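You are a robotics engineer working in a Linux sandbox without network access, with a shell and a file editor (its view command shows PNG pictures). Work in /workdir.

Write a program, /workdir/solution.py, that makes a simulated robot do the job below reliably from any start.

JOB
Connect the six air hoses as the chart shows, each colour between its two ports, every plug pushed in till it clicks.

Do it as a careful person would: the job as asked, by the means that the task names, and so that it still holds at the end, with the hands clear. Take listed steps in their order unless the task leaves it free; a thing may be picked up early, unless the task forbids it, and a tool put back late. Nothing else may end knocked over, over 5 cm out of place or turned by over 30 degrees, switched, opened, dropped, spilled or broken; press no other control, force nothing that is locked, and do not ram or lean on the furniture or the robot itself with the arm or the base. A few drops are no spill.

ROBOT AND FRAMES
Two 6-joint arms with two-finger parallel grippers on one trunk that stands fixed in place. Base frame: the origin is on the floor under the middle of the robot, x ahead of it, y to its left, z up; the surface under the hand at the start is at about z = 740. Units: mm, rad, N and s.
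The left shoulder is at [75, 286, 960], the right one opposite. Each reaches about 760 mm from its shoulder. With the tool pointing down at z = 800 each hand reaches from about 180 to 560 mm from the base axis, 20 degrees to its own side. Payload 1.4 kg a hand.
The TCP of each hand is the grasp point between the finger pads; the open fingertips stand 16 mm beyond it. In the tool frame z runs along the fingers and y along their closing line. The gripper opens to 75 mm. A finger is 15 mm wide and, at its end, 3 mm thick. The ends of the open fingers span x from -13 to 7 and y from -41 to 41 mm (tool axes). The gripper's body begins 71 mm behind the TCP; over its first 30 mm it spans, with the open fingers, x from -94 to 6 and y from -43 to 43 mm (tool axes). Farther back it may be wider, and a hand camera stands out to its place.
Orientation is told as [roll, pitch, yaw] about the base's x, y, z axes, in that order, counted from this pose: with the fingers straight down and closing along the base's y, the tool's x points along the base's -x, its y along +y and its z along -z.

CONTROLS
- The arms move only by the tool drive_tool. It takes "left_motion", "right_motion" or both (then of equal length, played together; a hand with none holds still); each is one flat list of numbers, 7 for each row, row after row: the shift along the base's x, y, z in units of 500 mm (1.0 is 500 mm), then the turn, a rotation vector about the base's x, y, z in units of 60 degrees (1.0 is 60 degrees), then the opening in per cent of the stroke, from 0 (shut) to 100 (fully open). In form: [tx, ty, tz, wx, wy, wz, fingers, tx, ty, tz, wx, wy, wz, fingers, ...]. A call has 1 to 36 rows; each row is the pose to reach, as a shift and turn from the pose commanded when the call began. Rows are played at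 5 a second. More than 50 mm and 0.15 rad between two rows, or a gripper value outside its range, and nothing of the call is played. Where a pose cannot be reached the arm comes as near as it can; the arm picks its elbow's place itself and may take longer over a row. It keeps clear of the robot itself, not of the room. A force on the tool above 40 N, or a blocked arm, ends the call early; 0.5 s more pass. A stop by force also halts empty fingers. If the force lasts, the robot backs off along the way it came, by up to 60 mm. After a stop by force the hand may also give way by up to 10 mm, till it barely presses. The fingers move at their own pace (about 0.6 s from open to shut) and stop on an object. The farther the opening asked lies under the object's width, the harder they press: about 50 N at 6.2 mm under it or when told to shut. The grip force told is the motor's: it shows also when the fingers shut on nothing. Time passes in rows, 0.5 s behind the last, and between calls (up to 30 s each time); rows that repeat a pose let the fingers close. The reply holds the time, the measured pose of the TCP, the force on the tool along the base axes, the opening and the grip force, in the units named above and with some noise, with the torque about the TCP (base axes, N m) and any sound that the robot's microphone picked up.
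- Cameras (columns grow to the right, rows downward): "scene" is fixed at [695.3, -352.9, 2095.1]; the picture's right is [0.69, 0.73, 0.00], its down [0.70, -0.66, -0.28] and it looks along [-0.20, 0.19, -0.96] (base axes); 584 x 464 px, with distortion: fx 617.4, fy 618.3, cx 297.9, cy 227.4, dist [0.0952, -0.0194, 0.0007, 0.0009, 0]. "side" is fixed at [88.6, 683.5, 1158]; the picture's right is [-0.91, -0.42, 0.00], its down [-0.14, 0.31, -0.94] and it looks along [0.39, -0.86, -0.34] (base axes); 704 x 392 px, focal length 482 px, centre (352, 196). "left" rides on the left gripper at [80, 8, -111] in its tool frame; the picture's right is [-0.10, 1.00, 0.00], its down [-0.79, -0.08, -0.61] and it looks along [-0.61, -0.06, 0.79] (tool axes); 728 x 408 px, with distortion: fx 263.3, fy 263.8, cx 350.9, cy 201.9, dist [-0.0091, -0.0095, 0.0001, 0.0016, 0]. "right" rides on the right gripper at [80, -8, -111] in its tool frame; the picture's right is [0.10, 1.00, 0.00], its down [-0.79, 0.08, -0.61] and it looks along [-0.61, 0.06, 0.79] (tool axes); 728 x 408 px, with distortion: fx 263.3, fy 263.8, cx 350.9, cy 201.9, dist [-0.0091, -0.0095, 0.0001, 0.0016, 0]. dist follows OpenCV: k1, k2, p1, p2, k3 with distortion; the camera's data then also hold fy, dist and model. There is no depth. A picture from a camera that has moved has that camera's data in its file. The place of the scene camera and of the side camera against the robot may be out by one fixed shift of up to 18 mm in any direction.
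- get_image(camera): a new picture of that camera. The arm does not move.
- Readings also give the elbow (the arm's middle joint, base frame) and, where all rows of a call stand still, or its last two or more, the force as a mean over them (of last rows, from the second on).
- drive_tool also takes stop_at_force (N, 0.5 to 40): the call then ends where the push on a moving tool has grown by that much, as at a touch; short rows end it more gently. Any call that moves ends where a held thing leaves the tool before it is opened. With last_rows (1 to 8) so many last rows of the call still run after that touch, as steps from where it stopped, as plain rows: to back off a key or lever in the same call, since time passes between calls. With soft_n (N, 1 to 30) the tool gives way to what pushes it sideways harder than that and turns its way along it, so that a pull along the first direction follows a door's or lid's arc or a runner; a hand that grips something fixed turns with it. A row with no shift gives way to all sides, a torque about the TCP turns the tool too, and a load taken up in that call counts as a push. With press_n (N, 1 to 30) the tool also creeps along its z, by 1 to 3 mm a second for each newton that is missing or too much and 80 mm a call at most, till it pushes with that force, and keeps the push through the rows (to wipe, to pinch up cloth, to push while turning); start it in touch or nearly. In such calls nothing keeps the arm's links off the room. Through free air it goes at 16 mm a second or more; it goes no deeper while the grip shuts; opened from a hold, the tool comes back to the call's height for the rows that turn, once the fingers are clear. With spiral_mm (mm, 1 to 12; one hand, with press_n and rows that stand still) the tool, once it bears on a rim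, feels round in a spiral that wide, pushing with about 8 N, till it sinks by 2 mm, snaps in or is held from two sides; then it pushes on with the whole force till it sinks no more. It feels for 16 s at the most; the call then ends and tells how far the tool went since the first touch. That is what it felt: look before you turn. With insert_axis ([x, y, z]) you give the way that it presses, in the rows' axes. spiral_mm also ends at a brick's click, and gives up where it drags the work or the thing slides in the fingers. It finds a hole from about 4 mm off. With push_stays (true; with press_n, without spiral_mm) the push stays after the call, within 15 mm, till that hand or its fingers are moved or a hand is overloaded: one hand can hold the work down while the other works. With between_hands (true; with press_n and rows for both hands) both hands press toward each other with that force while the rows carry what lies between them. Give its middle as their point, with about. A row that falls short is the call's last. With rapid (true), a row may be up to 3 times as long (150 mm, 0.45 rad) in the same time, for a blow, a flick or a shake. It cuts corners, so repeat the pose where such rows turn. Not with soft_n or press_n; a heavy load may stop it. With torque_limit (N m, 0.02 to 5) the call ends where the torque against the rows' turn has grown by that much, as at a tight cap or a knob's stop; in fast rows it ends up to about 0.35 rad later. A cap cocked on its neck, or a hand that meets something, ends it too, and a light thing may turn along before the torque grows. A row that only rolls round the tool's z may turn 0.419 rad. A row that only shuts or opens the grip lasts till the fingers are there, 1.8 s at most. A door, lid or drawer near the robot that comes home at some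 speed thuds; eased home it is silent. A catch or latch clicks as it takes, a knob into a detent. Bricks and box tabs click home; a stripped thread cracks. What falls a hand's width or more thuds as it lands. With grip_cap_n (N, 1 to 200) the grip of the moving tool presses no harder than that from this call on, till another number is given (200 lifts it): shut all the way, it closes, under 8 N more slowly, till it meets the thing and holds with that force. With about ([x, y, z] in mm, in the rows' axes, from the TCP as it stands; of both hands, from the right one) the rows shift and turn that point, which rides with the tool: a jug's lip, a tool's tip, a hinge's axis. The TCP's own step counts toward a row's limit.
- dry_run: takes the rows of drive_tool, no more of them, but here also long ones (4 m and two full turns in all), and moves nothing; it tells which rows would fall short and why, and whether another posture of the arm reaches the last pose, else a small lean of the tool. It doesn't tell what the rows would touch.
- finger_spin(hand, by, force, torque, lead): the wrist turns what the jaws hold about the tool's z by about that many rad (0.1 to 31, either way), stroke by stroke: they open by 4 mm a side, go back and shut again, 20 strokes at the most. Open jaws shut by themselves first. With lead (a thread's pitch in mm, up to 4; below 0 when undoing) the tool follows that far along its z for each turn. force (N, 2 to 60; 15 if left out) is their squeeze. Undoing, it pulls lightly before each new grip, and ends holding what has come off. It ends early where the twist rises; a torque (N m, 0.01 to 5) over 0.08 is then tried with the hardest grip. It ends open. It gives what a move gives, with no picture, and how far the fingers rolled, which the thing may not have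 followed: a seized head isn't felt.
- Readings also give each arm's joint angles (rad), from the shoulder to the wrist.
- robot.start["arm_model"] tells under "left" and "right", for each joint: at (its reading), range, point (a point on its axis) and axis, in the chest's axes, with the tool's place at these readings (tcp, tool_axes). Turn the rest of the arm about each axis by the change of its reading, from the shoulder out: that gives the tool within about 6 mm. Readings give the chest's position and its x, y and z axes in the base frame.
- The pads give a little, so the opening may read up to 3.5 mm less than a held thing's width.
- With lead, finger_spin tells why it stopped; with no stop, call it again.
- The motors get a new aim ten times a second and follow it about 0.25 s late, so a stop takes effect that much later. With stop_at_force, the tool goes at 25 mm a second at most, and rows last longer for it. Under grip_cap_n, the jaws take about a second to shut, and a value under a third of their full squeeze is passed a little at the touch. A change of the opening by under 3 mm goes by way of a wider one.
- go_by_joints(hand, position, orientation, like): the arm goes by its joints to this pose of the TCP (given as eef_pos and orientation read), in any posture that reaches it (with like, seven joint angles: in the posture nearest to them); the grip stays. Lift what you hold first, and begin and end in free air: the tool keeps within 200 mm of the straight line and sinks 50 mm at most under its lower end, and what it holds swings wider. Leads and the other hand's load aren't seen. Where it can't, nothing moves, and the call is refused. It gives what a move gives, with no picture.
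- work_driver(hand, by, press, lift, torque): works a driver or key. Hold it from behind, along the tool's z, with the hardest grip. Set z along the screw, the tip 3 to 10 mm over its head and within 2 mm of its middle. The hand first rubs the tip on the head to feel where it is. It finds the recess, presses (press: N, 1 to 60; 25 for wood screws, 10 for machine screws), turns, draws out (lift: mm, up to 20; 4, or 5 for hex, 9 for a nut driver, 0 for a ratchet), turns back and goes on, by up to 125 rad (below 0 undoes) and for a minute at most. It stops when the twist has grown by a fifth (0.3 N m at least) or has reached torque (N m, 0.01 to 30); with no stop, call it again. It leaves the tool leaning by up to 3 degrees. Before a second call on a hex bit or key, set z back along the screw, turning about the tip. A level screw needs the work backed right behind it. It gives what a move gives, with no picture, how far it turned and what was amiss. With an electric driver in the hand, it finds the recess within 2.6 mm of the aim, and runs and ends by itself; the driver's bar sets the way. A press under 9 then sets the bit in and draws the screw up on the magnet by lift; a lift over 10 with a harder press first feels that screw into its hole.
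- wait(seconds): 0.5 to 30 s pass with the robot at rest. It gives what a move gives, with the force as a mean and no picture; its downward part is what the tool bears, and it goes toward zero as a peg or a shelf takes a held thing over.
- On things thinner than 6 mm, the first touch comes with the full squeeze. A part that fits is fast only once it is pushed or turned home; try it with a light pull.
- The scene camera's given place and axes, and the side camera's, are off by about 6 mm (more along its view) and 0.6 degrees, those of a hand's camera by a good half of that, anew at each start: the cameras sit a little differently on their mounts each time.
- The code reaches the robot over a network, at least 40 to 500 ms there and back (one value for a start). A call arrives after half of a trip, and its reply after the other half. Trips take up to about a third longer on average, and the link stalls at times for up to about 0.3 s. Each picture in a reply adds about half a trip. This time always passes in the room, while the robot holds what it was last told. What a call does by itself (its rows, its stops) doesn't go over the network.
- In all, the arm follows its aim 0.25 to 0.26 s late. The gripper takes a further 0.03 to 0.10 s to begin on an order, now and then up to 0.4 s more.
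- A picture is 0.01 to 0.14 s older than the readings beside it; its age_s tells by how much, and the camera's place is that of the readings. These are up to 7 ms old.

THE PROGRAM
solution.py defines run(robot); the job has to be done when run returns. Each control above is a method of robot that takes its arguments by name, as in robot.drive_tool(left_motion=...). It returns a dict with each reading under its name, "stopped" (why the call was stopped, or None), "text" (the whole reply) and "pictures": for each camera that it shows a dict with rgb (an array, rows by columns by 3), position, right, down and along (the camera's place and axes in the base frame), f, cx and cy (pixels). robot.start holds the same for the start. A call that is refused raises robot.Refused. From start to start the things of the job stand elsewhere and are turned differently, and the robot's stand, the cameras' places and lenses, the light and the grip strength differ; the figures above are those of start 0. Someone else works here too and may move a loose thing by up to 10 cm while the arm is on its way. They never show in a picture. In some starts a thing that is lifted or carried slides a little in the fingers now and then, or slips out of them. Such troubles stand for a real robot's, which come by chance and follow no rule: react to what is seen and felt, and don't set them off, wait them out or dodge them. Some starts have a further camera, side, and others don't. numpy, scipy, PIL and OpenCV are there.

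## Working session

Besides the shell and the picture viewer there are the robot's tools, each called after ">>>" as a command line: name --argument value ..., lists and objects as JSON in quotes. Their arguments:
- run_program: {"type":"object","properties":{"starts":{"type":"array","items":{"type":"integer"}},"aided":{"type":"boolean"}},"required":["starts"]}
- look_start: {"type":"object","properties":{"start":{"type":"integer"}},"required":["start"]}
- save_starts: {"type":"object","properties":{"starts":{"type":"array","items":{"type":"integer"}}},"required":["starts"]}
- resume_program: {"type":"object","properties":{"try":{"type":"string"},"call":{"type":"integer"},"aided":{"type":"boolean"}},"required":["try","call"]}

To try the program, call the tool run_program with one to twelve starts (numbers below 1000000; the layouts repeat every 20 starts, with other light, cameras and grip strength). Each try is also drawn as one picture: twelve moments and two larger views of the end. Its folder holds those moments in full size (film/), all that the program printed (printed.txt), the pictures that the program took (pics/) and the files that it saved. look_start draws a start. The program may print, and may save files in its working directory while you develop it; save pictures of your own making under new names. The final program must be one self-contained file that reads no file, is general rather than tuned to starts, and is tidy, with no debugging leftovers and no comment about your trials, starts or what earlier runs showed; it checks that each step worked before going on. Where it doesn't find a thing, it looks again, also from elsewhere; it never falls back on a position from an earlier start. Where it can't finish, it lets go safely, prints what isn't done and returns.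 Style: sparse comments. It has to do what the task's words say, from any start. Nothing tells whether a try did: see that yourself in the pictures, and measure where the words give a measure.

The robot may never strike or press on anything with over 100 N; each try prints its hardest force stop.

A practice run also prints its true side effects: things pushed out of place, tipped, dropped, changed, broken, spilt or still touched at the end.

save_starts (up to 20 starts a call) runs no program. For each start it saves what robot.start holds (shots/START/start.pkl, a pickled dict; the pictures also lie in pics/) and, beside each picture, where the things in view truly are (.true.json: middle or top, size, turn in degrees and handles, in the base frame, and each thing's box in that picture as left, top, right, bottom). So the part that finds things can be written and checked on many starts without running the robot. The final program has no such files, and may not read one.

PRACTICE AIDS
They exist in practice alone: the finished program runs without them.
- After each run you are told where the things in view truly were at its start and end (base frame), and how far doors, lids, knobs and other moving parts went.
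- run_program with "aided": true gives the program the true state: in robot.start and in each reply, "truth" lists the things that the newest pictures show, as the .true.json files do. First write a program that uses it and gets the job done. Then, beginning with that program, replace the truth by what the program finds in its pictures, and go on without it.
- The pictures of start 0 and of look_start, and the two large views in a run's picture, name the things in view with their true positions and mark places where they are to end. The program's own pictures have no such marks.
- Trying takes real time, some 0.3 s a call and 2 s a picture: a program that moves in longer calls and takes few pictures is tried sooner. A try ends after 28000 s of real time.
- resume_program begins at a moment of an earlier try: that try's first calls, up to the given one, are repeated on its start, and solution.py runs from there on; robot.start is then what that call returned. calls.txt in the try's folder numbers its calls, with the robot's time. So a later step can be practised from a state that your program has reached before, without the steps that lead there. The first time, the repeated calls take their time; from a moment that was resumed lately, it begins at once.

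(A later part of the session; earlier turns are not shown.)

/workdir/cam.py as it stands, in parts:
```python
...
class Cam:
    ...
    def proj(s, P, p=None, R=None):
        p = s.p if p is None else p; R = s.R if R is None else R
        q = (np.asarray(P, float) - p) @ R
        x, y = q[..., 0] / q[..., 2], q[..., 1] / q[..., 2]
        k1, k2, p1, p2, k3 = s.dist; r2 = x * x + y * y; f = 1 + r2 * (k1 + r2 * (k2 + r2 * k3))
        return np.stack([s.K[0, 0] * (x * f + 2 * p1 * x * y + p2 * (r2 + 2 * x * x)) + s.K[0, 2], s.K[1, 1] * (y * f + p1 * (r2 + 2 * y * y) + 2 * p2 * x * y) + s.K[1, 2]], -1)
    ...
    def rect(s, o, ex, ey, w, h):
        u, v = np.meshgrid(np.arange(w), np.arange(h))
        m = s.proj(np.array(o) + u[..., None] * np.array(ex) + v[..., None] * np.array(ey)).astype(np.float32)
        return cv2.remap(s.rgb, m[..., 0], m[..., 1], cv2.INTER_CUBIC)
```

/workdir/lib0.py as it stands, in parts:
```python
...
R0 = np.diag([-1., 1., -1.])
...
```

View /workdir/v/a.png

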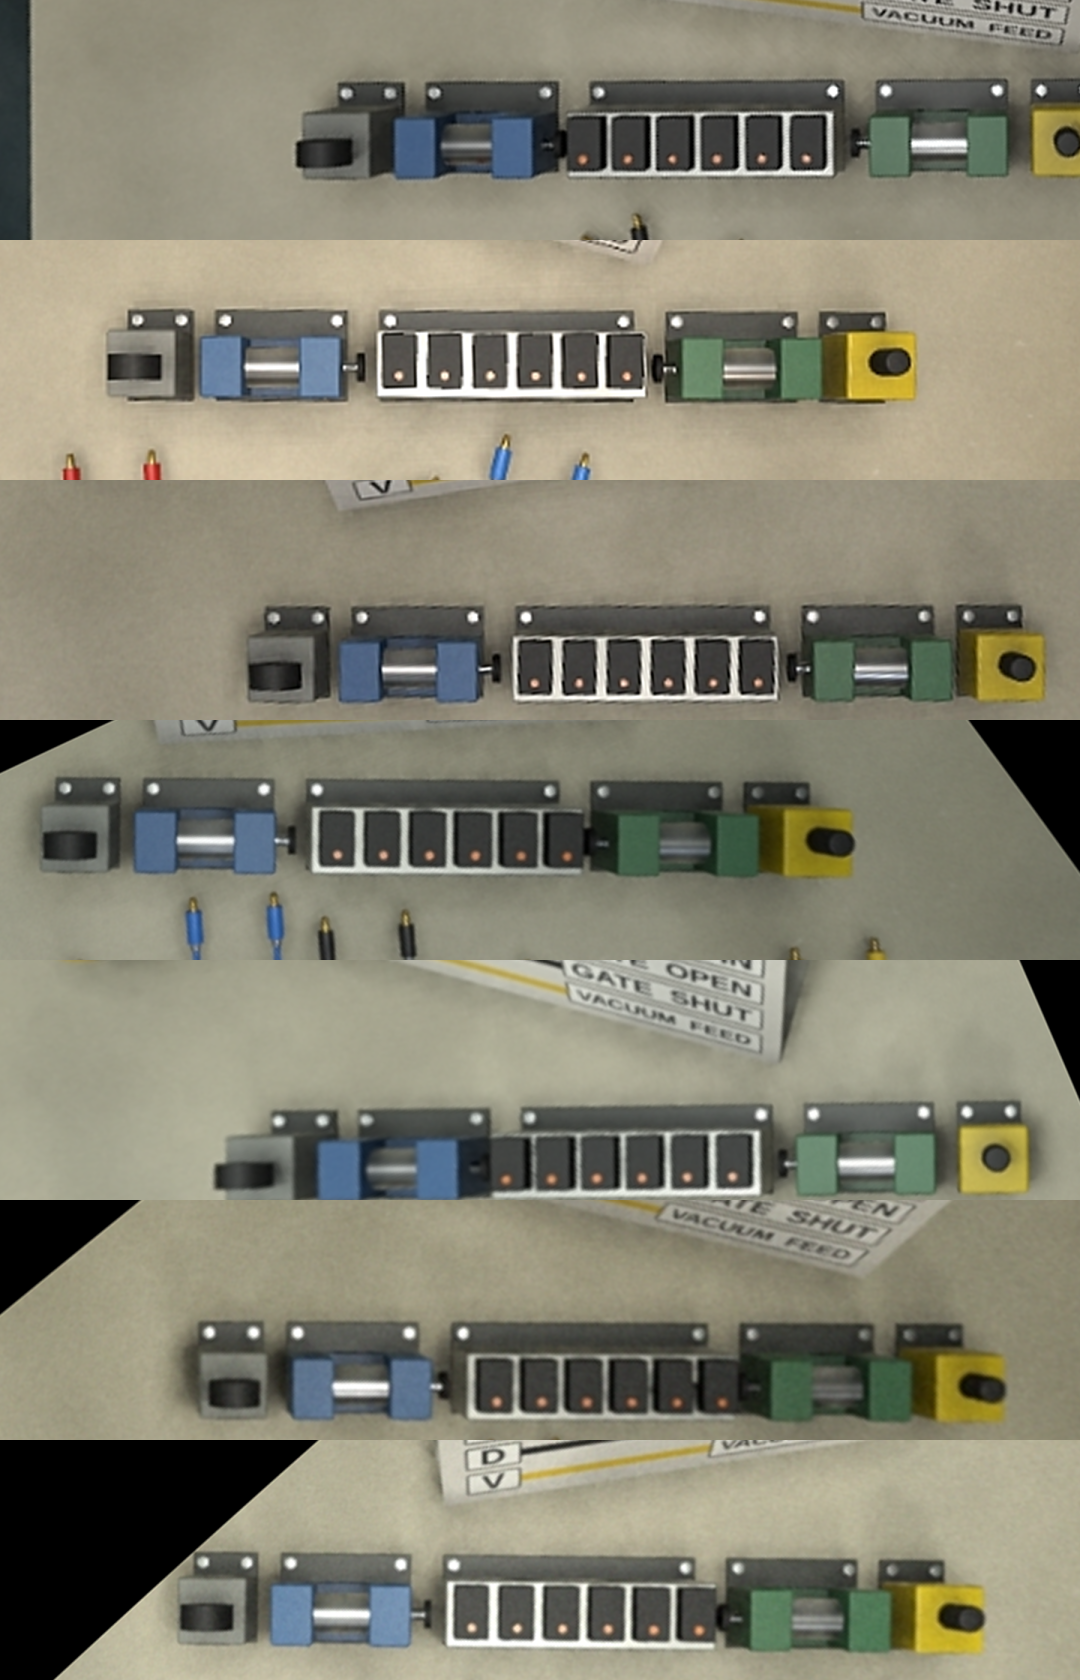

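View /workdir/v/b.png

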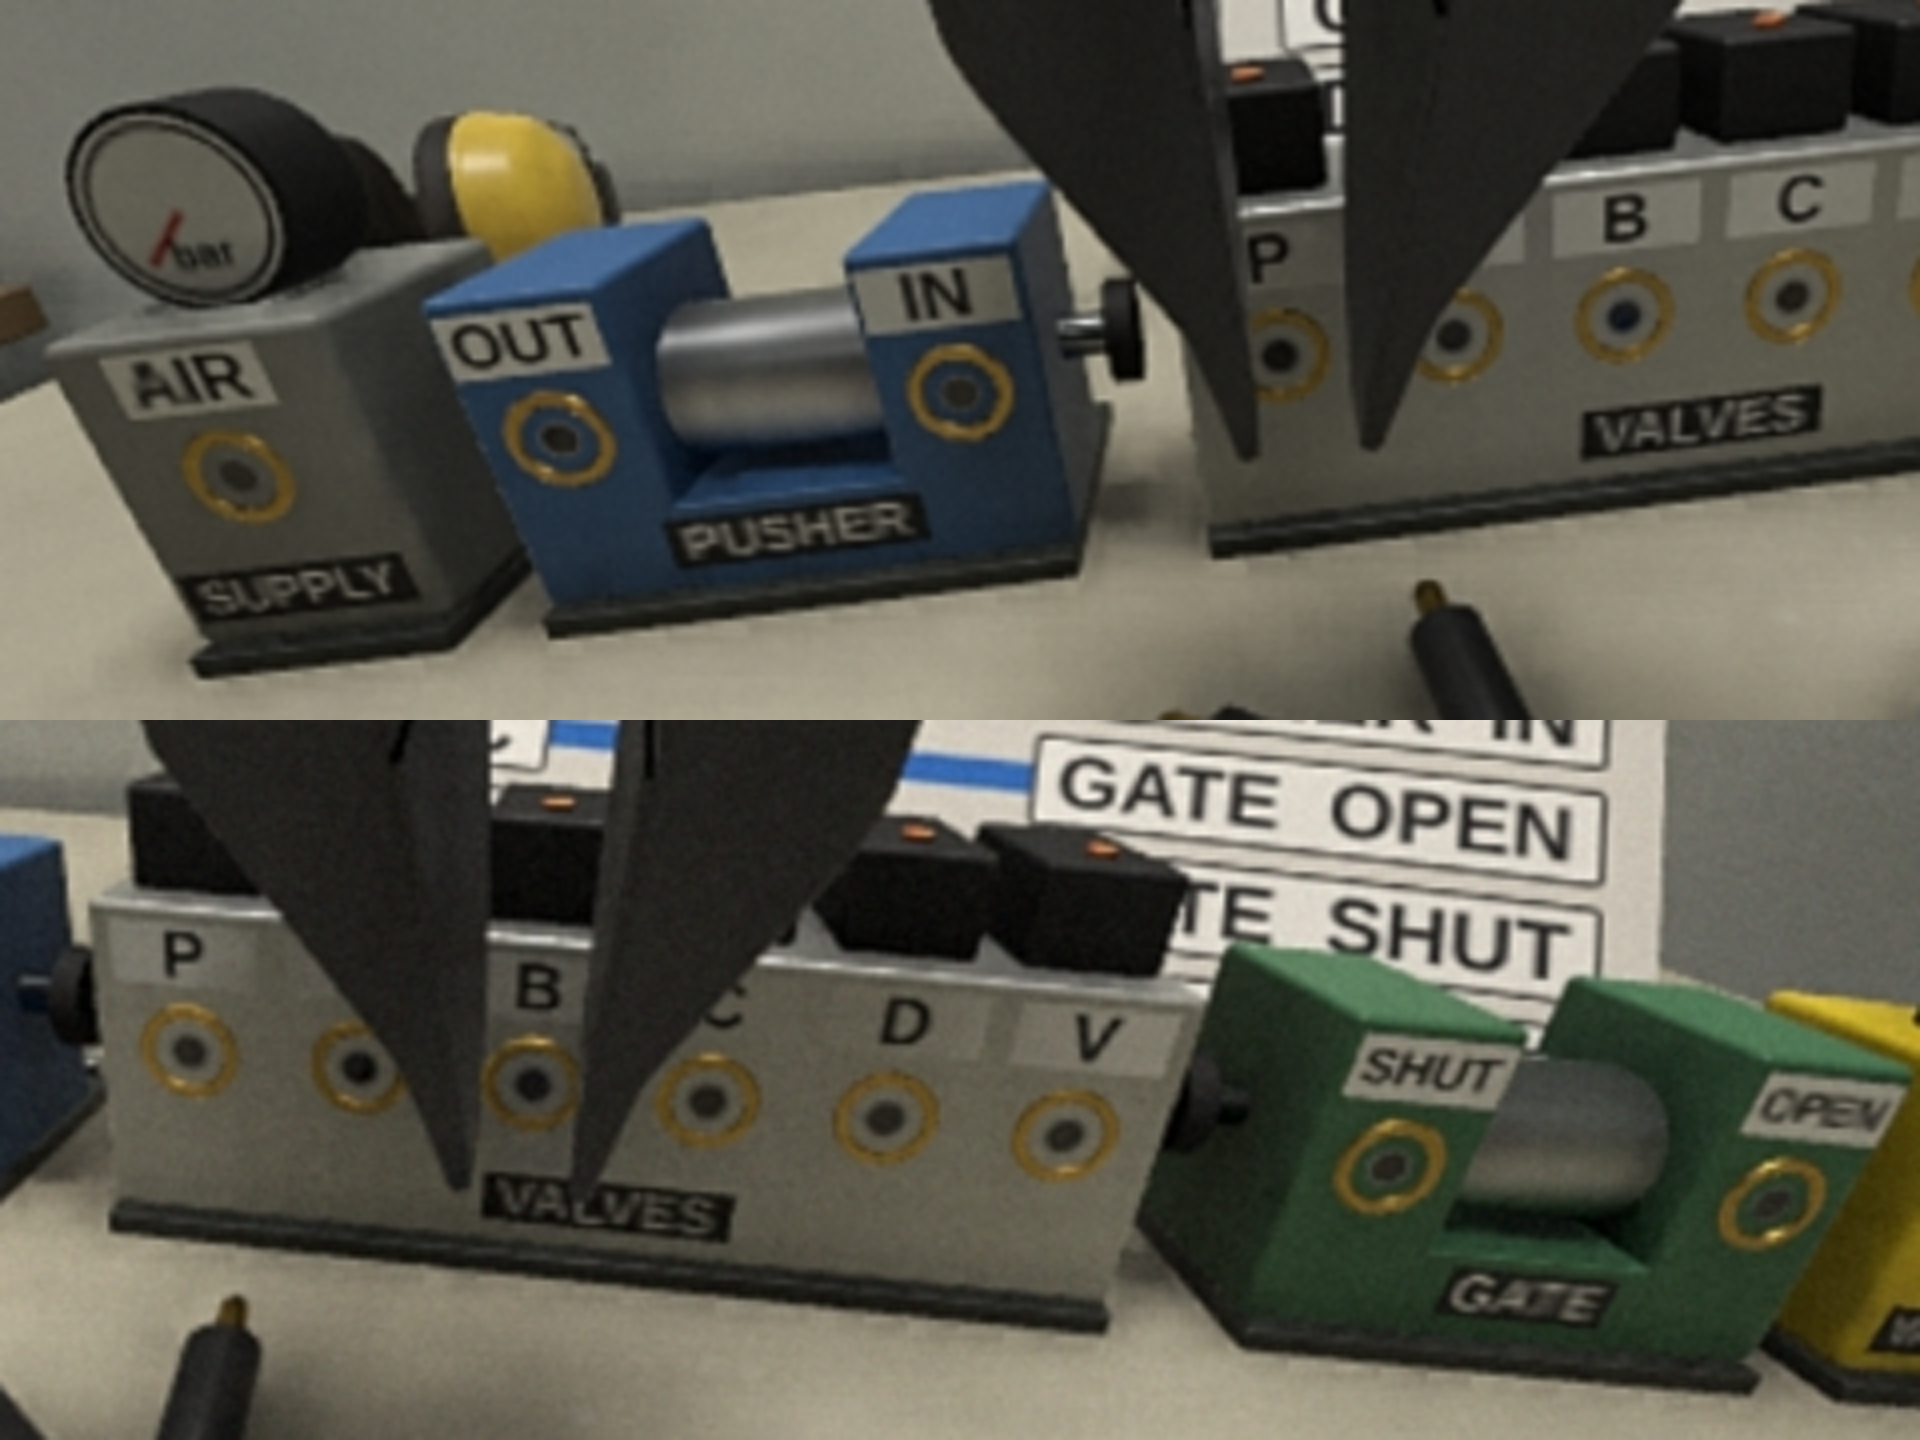

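```bash
cd /workdir; cat > m1.py <<'EOF'
from cam import *
from scipy.optimize import least_squares
L=pickle.load(open('runs/002_start0/log.pkl','rb'))
H=[l for l in L if l[1] in('left','right')]
def o(a,u,v,dv=0): return [727-(a+u/4-.375), 407-(120+(v-dv)/4-.375)]
obs={8:{'AIR':o(50,237,476),'OUT':o(50,559,438),'IN':o(50,960,392),'P':o(50,1279,355),'A':o(50,1454,335),'B':o(50,1624,316),'C':o(50,1792,297),'dP':o(50,1247,73),'dC':o(50,1769,19),'vl':o(50,1212,558),'pl':o(50,549,638),'pr':o(50,1079,575),'sl':o(50,197,679)},
17:{k:o(248,*v,720) for k,v in {'P':(189,1051),'A':(360,1068),'B':(532,1084),'C':(708,1101),'D':(885,1118),'V':(1063,1136),'SHUT':(1388,1166),'OPEN':(1772,1202),'dB':(558,802),'dD':(918,832),'dV':(1102,850),'vl':(110,1231),'vr':(1107,1333),'gr':(1754,1393)}.items()}}
def model(m):
    zi,yi,yo,ya,dx,dz,vw,pl,pr,sl,bx=m
    M={k:(0,y,zi) for k,y in zip('AIR OUT IN P A B C D V SHUT OPEN FEED'.split(),(ya,yo,yi,90,54,18,-18,-54,-90,-yi,-yo,-ya))}
    for k in 'PABCDV': M['d'+k]=(dx,M[k][1],dz)
    M.update(vl=(bx,vw,0),vr=(bx,-vw,0),pl=(bx,pl,0),pr=(bx,pr,0),gr=(bx,-pl,0),sl=(bx,sl,0))
    return M
cams={i:Cam(H[i][2]['pictures'][H[i][1]]) for i in obs}
def res(x):
    M=model(x[:11]); org=np.array([x[11],x[12],740]); r=[]
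    for j,i in enumerate(obs):
        c=cams[i]; d=x[13+6*j:19+6*j]
        P=np.array([M[k] for k in obs[i]])+org
        r+=list((c.proj(P,c.p+d[:3],Rot.from_rotvec(d[3:]).as_matrix()@c.R)-np.array(list(obs[i].values()))).ravel()/.3)
        r+=list(d[:3]/10)+list(d[3:]/.08)
    return np.array(r)
s=least_squares(res,np.r_[45,157,238,304,14,90,110,255,140,330,-2,535,-80,np.zeros(12)])
np.set_printoptions(precision=2,suppress=True,linewidth=160)
print(s.x[:13]); d=s.x[13:].reshape(-1,6); d[:,3:]*=57.3; print(d); print(s.fun*.3)
ims=[]
for j,i in enumerate(obs):
    c=cams[i]; c.p=c.p+d[j,:3]; c.R=Rot.from_rotvec(d[j,3:]/57.3).as_matrix()@c.R
    ims.append(c.rect([s.x[11],s.x[12]+340,860],[0,-1/3,0],[0,0,-1/3],2040,390))
    T=[t for t in H[i][2]['truth'] if 'plug' in t['name']] if isinstance(H[i][2]['truth'],list) else H[i][2]['truth']
    im=cv2.resize(c.rgb,None,fx=2,fy=2)
    for t in T:
        u=c.proj(t['centre'])*2+.5; cv2.circle(im,tuple(int(v) for v in u),3,(0,255,0),-1)
    cv2.imwrite(f'v/c{j}.png',im[::-1,::-1,::-1])
cv2.imwrite('v/a.png',np.vstack(ims)[:,:,::-1])
EOF
python3 m1.py
```

```text
[  43.25  154.88  234.96  299.93   19.31   97.12  109.14  250.22  137.89  325.89   -5.37  539.13 -100.14]
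[[-0.41  1.81 -5.96  2.58  0.89  0.12]
 [ 0.4  -1.81  1.52 -0.86  2.23 -0.17]]
[ 0.01  0.07 -0.03 -0.18 -0.07 -0.12 -0.1  -0.14  0.23 -0.11 -0.02  0.1  -0.01  0.22 -0.    0.02 -0.   -0.02 -0.13 -0.07  0.1  -0.1   0.01  0.08  0.03  0.25
 -0.01  0.05 -0.18  0.17  0.06  0.01 -0.24 -0.16  0.09  0.04 -0.04 -0.07  0.18 -0.    0.07  0.02 -0.24  0.25 -0.06  0.05 -0.01  0.01  0.04 -0.15 -0.12 -0.21
  0.06  0.35  0.13  0.13  0.03 -0.15  0.13 -0.12  0.01 -0.05  0.05 -0.06  0.15 -0.01]
```

View /workdir/v/a.png

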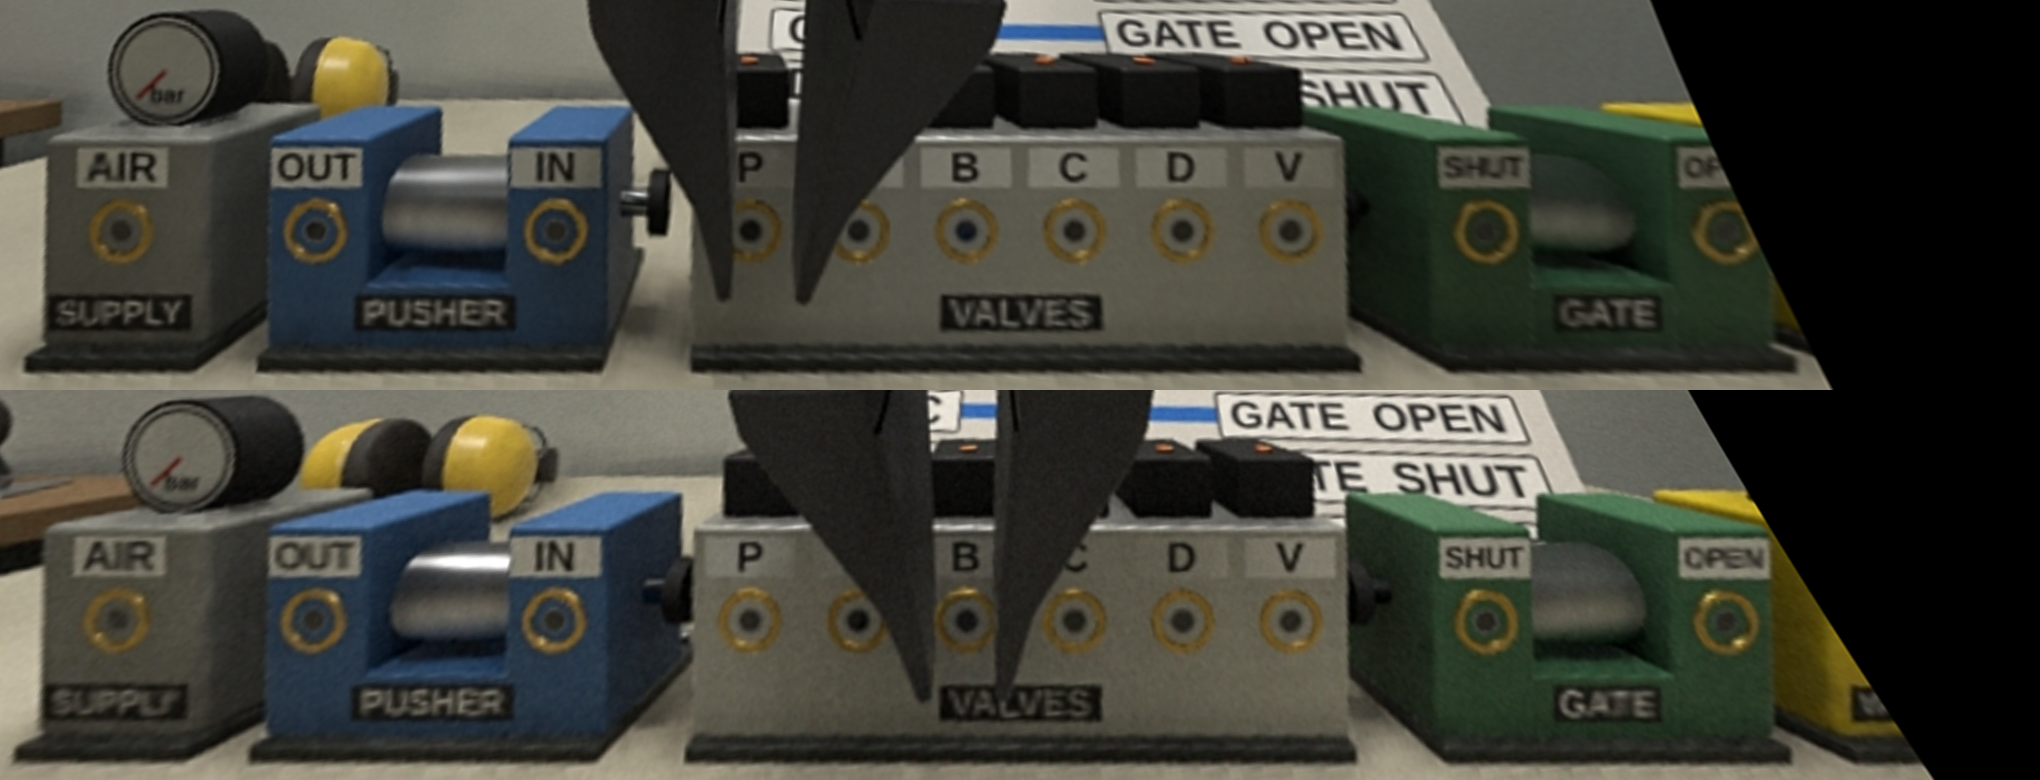

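```bash
cd /workdir; cat > m2.py <<'EOF'
from cam import *
from scipy.optimize import least_squares
np.set_printoptions(precision=2,suppress=True,linewidth=160)
L=pickle.load(open('runs/002_start0/log.pkl','rb'))
H=[l for l in L if l[1] in('left','right')]
Y=[300,235,155,90,54,18,-18,-54,-90,-155,-235,-300]; ZP=43.25
BG=[(105,103,92)]+[(35,75,125)]*2+[(105,103,92)]*6+[(40,85,45)]*2+[(170,145,20)]
S=2
def templ(bg):
    a=np.arange(-12*S,12*S+1)/S; r=np.hypot(*np.meshgrid(a,a))
    t=np.zeros(r.shape+(3,),np.float32)+bg; t[(r>7.7)&(r<10.5)]=(140,115,55); t[r<4]=(45,45,45)
    return cv2.GaussianBlur(t.astype(np.float32),(0,0),1.5)
def peak(m):
    _,v,_,(u,w)=cv2.minMaxLoc(m)
    if not(0<u<m.shape[1]-1 and 0<w<m.shape[0]-1): return 0,0,0
    f=lambda a,b,c:(a-c)/(2*(a-2*b+c))
    return v,u+f(*m[w,u-1:u+2]),w+f(*m[w-1:w+2,u])
org=np.array([539.1,-100.1,740])
out=[];ims=[]
for i,l in enumerate(H):
    c=Cam(l[2]['pictures'][l[1]]); c.p=c.p-org; p0,R0=c.p.copy(),c.R.copy()
    d=np.array([0,2,-6,2.6/57.3,.9/57.3,0]) if l[1]=='left' else np.array([0,-2,1.5,-.9/57.3,2.2/57.3,0])
    for rad in (14,8,4,3):
        c.p=p0+d[:3]; c.R=Rot.from_rotvec(d[3:]).as_matrix()@R0
        P=[];U=[];K=[]
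        for k,(y,bg) in enumerate(zip(Y,BG)):
            h=12+rad; uv=c.proj([0,y,ZP])
            if not(12<uv[0]<716 and 12<uv[1]<396) or abs(y-c.p[1])>400: continue
            im=c.rect([0,y+h,ZP+h],[0,-1/S,0],[0,0,-1/S],2*h*S+1,2*h*S+1).astype(np.float32)
            v,u,w=peak(cv2.matchTemplate(im,templ(bg),cv2.TM_CCOEFF_NORMED))
            if v>.6: P.append([0,y,ZP]); U.append(c.proj([0,y+rad-u/S,ZP+rad-w/S])); K.append(('r',k))
        f=c.rgb.astype(np.float32); o=cv2.GaussianBlur(f[...,0]-1.3*f[...,1],(0,0),1)
        for k in range(3,9):
            q=[19.3,Y[k],97.1]; uv=c.proj(q); r=rad+2; a,b=np.round(uv).astype(int)
            if not(r<a<727-r and r<b<407-r): continue
            v,u,w=peak(o[b-r:b+r+1,a-r:a+r+1])
            if v>15: P.append(q); U.append([a-r+u,b-r+w]); K.append(('d',k))
        P=np.array(P);U=np.array(U)
        s=least_squares(lambda d:np.r_[(c.proj(P,p0+d[:3],Rot.from_rotvec(d[3:]).as_matrix()@R0)-U).ravel()/.3,d[:3]/10,d[3:]/.08],d,loss='soft_l1',f_scale=2)
        d=s.x
    c.p=p0+d[:3]; c.R=Rot.from_rotvec(d[3:]).as_matrix()@R0
    print(i,l[1],l[3][l[1]+'_eef_pos'],len(P),sum(k[0]=='d' for k in K),d[:3],d[3:]*57.3,'rms %.2f'%(s.fun[:-6].std()*.3))
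    im=c.rect([0,340,110],[0,-.25,0],[0,0,-.25],2720,480).astype(np.float32)
    yy=340-np.arange(2720)*.25; w=(np.hypot(yy-c.p[1],c.p[0])**-6)*(len(P)>4)
    g=cv2.erode(cv2.dilate(im.max(2),np.ones((55,55))),np.ones((85,85)))
    ims.append((im,w[None,:]*(g>72)+1e-22))
    out.append((c.p,c.R,K,U))
pickle.dump(out,open('m2.pkl','wb'))
a=sum(i*w[...,None] for i,w in ims)/sum(w for i,w in ims)[...,None]
a=np.clip(a*1.4,0,255).astype(np.uint8); cv2.imwrite('v/front.png',a[:,:,::-1])
cv2.imwrite('v/a.png',np.vstack([a[:,:1360],a[:,1360:]])[:,:,::-1])
EOF
python3 m2.py
```

```text
0 left [428.3, 250.9, 880.8] 10 3 [-0.6  -0.66 -0.96] [1.41 2.04 0.47] rms 0.13
1 left [468.0, 251.4, 822.0] 5 1 [-3.76 -2.52  1.07] [1.51 2.49 0.79] rms 0.07
2 left [430.5, 159.3, 881.2] 15 6 [-0.37  0.23 -2.53] [1.92 1.54 0.35] rms 0.16
3 left [469.2, 159.9, 821.3] 9 2 [-1.29 -0.91 -0.61] [1.88 2.04 0.45] rms 0.15
4 left [430.5, 70.4, 880.0] 14 4 [ 0.06  1.48 -4.55] [2.37 0.97 0.28] rms 0.14
5 left [470.3, 69.7, 822.1] 10 3 [ 0.1   1.58 -2.91] [2.24 1.5  0.22] rms 0.20
6 left [430.5, -20.4, 880.0] 17 5 [ 0.4   1.87 -6.63] [2.59 0.34 0.19] rms 0.11
7 left [468.7, -17.4, 821.4] 10 2 [-0.97  1.95 -8.29] [2.57 0.21 0.3 ] rms 0.11
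8 left [469.3, -17.5, 820.4] 10 2 [-0.06  1.58 -4.93] [2.58 1.13 0.19] rms 0.21
9 right [430.2, -350.5, 882.6] 15 6 [1.86 3.86 4.84] [ 0.19  2.64 -0.31] rms 0.32
10 right [468.1, -351.8, 822.1] 12 4 [-0.16  2.12  3.92] [ 0.2   2.6  -0.55] rms 0.27
11 right [431.9, -260.3, 880.3] 15 5 [2.1  1.68 4.8 ] [-0.13  2.82 -0.17] rms 0.15
12 right [469.1, -259.1, 820.8] 11 3 [0.46 1.78 4.12] [-0.11  2.79 -0.21] rms 0.18
13 right [430.8, -168.8, 877.4] 15 4 [-0.04  0.03  0.39] [-0.63  1.83 -0.18] rms 0.11
14 right [470.5, -169.2, 820.2] 11 2 [-0.09  0.63  1.88] [-0.62  2.22 -0.21] rms 0.15
15 right [432.5, -79.9, 879.0] 16 4 [-0.65 -0.89 -1.44] [-1.03  1.5  -0.15] rms 0.09
16 right [468.9, -80.1, 822.5] 10 1 [-1.76 -1.11 -3.48] [-0.92  0.74 -0.2 ] rms 0.08
17 right [469.8, -79.5, 821.1] 11 2 [-3.11 -1.48 -7.17] [-0.93 -0.26 -0.24] rms 0.15
```

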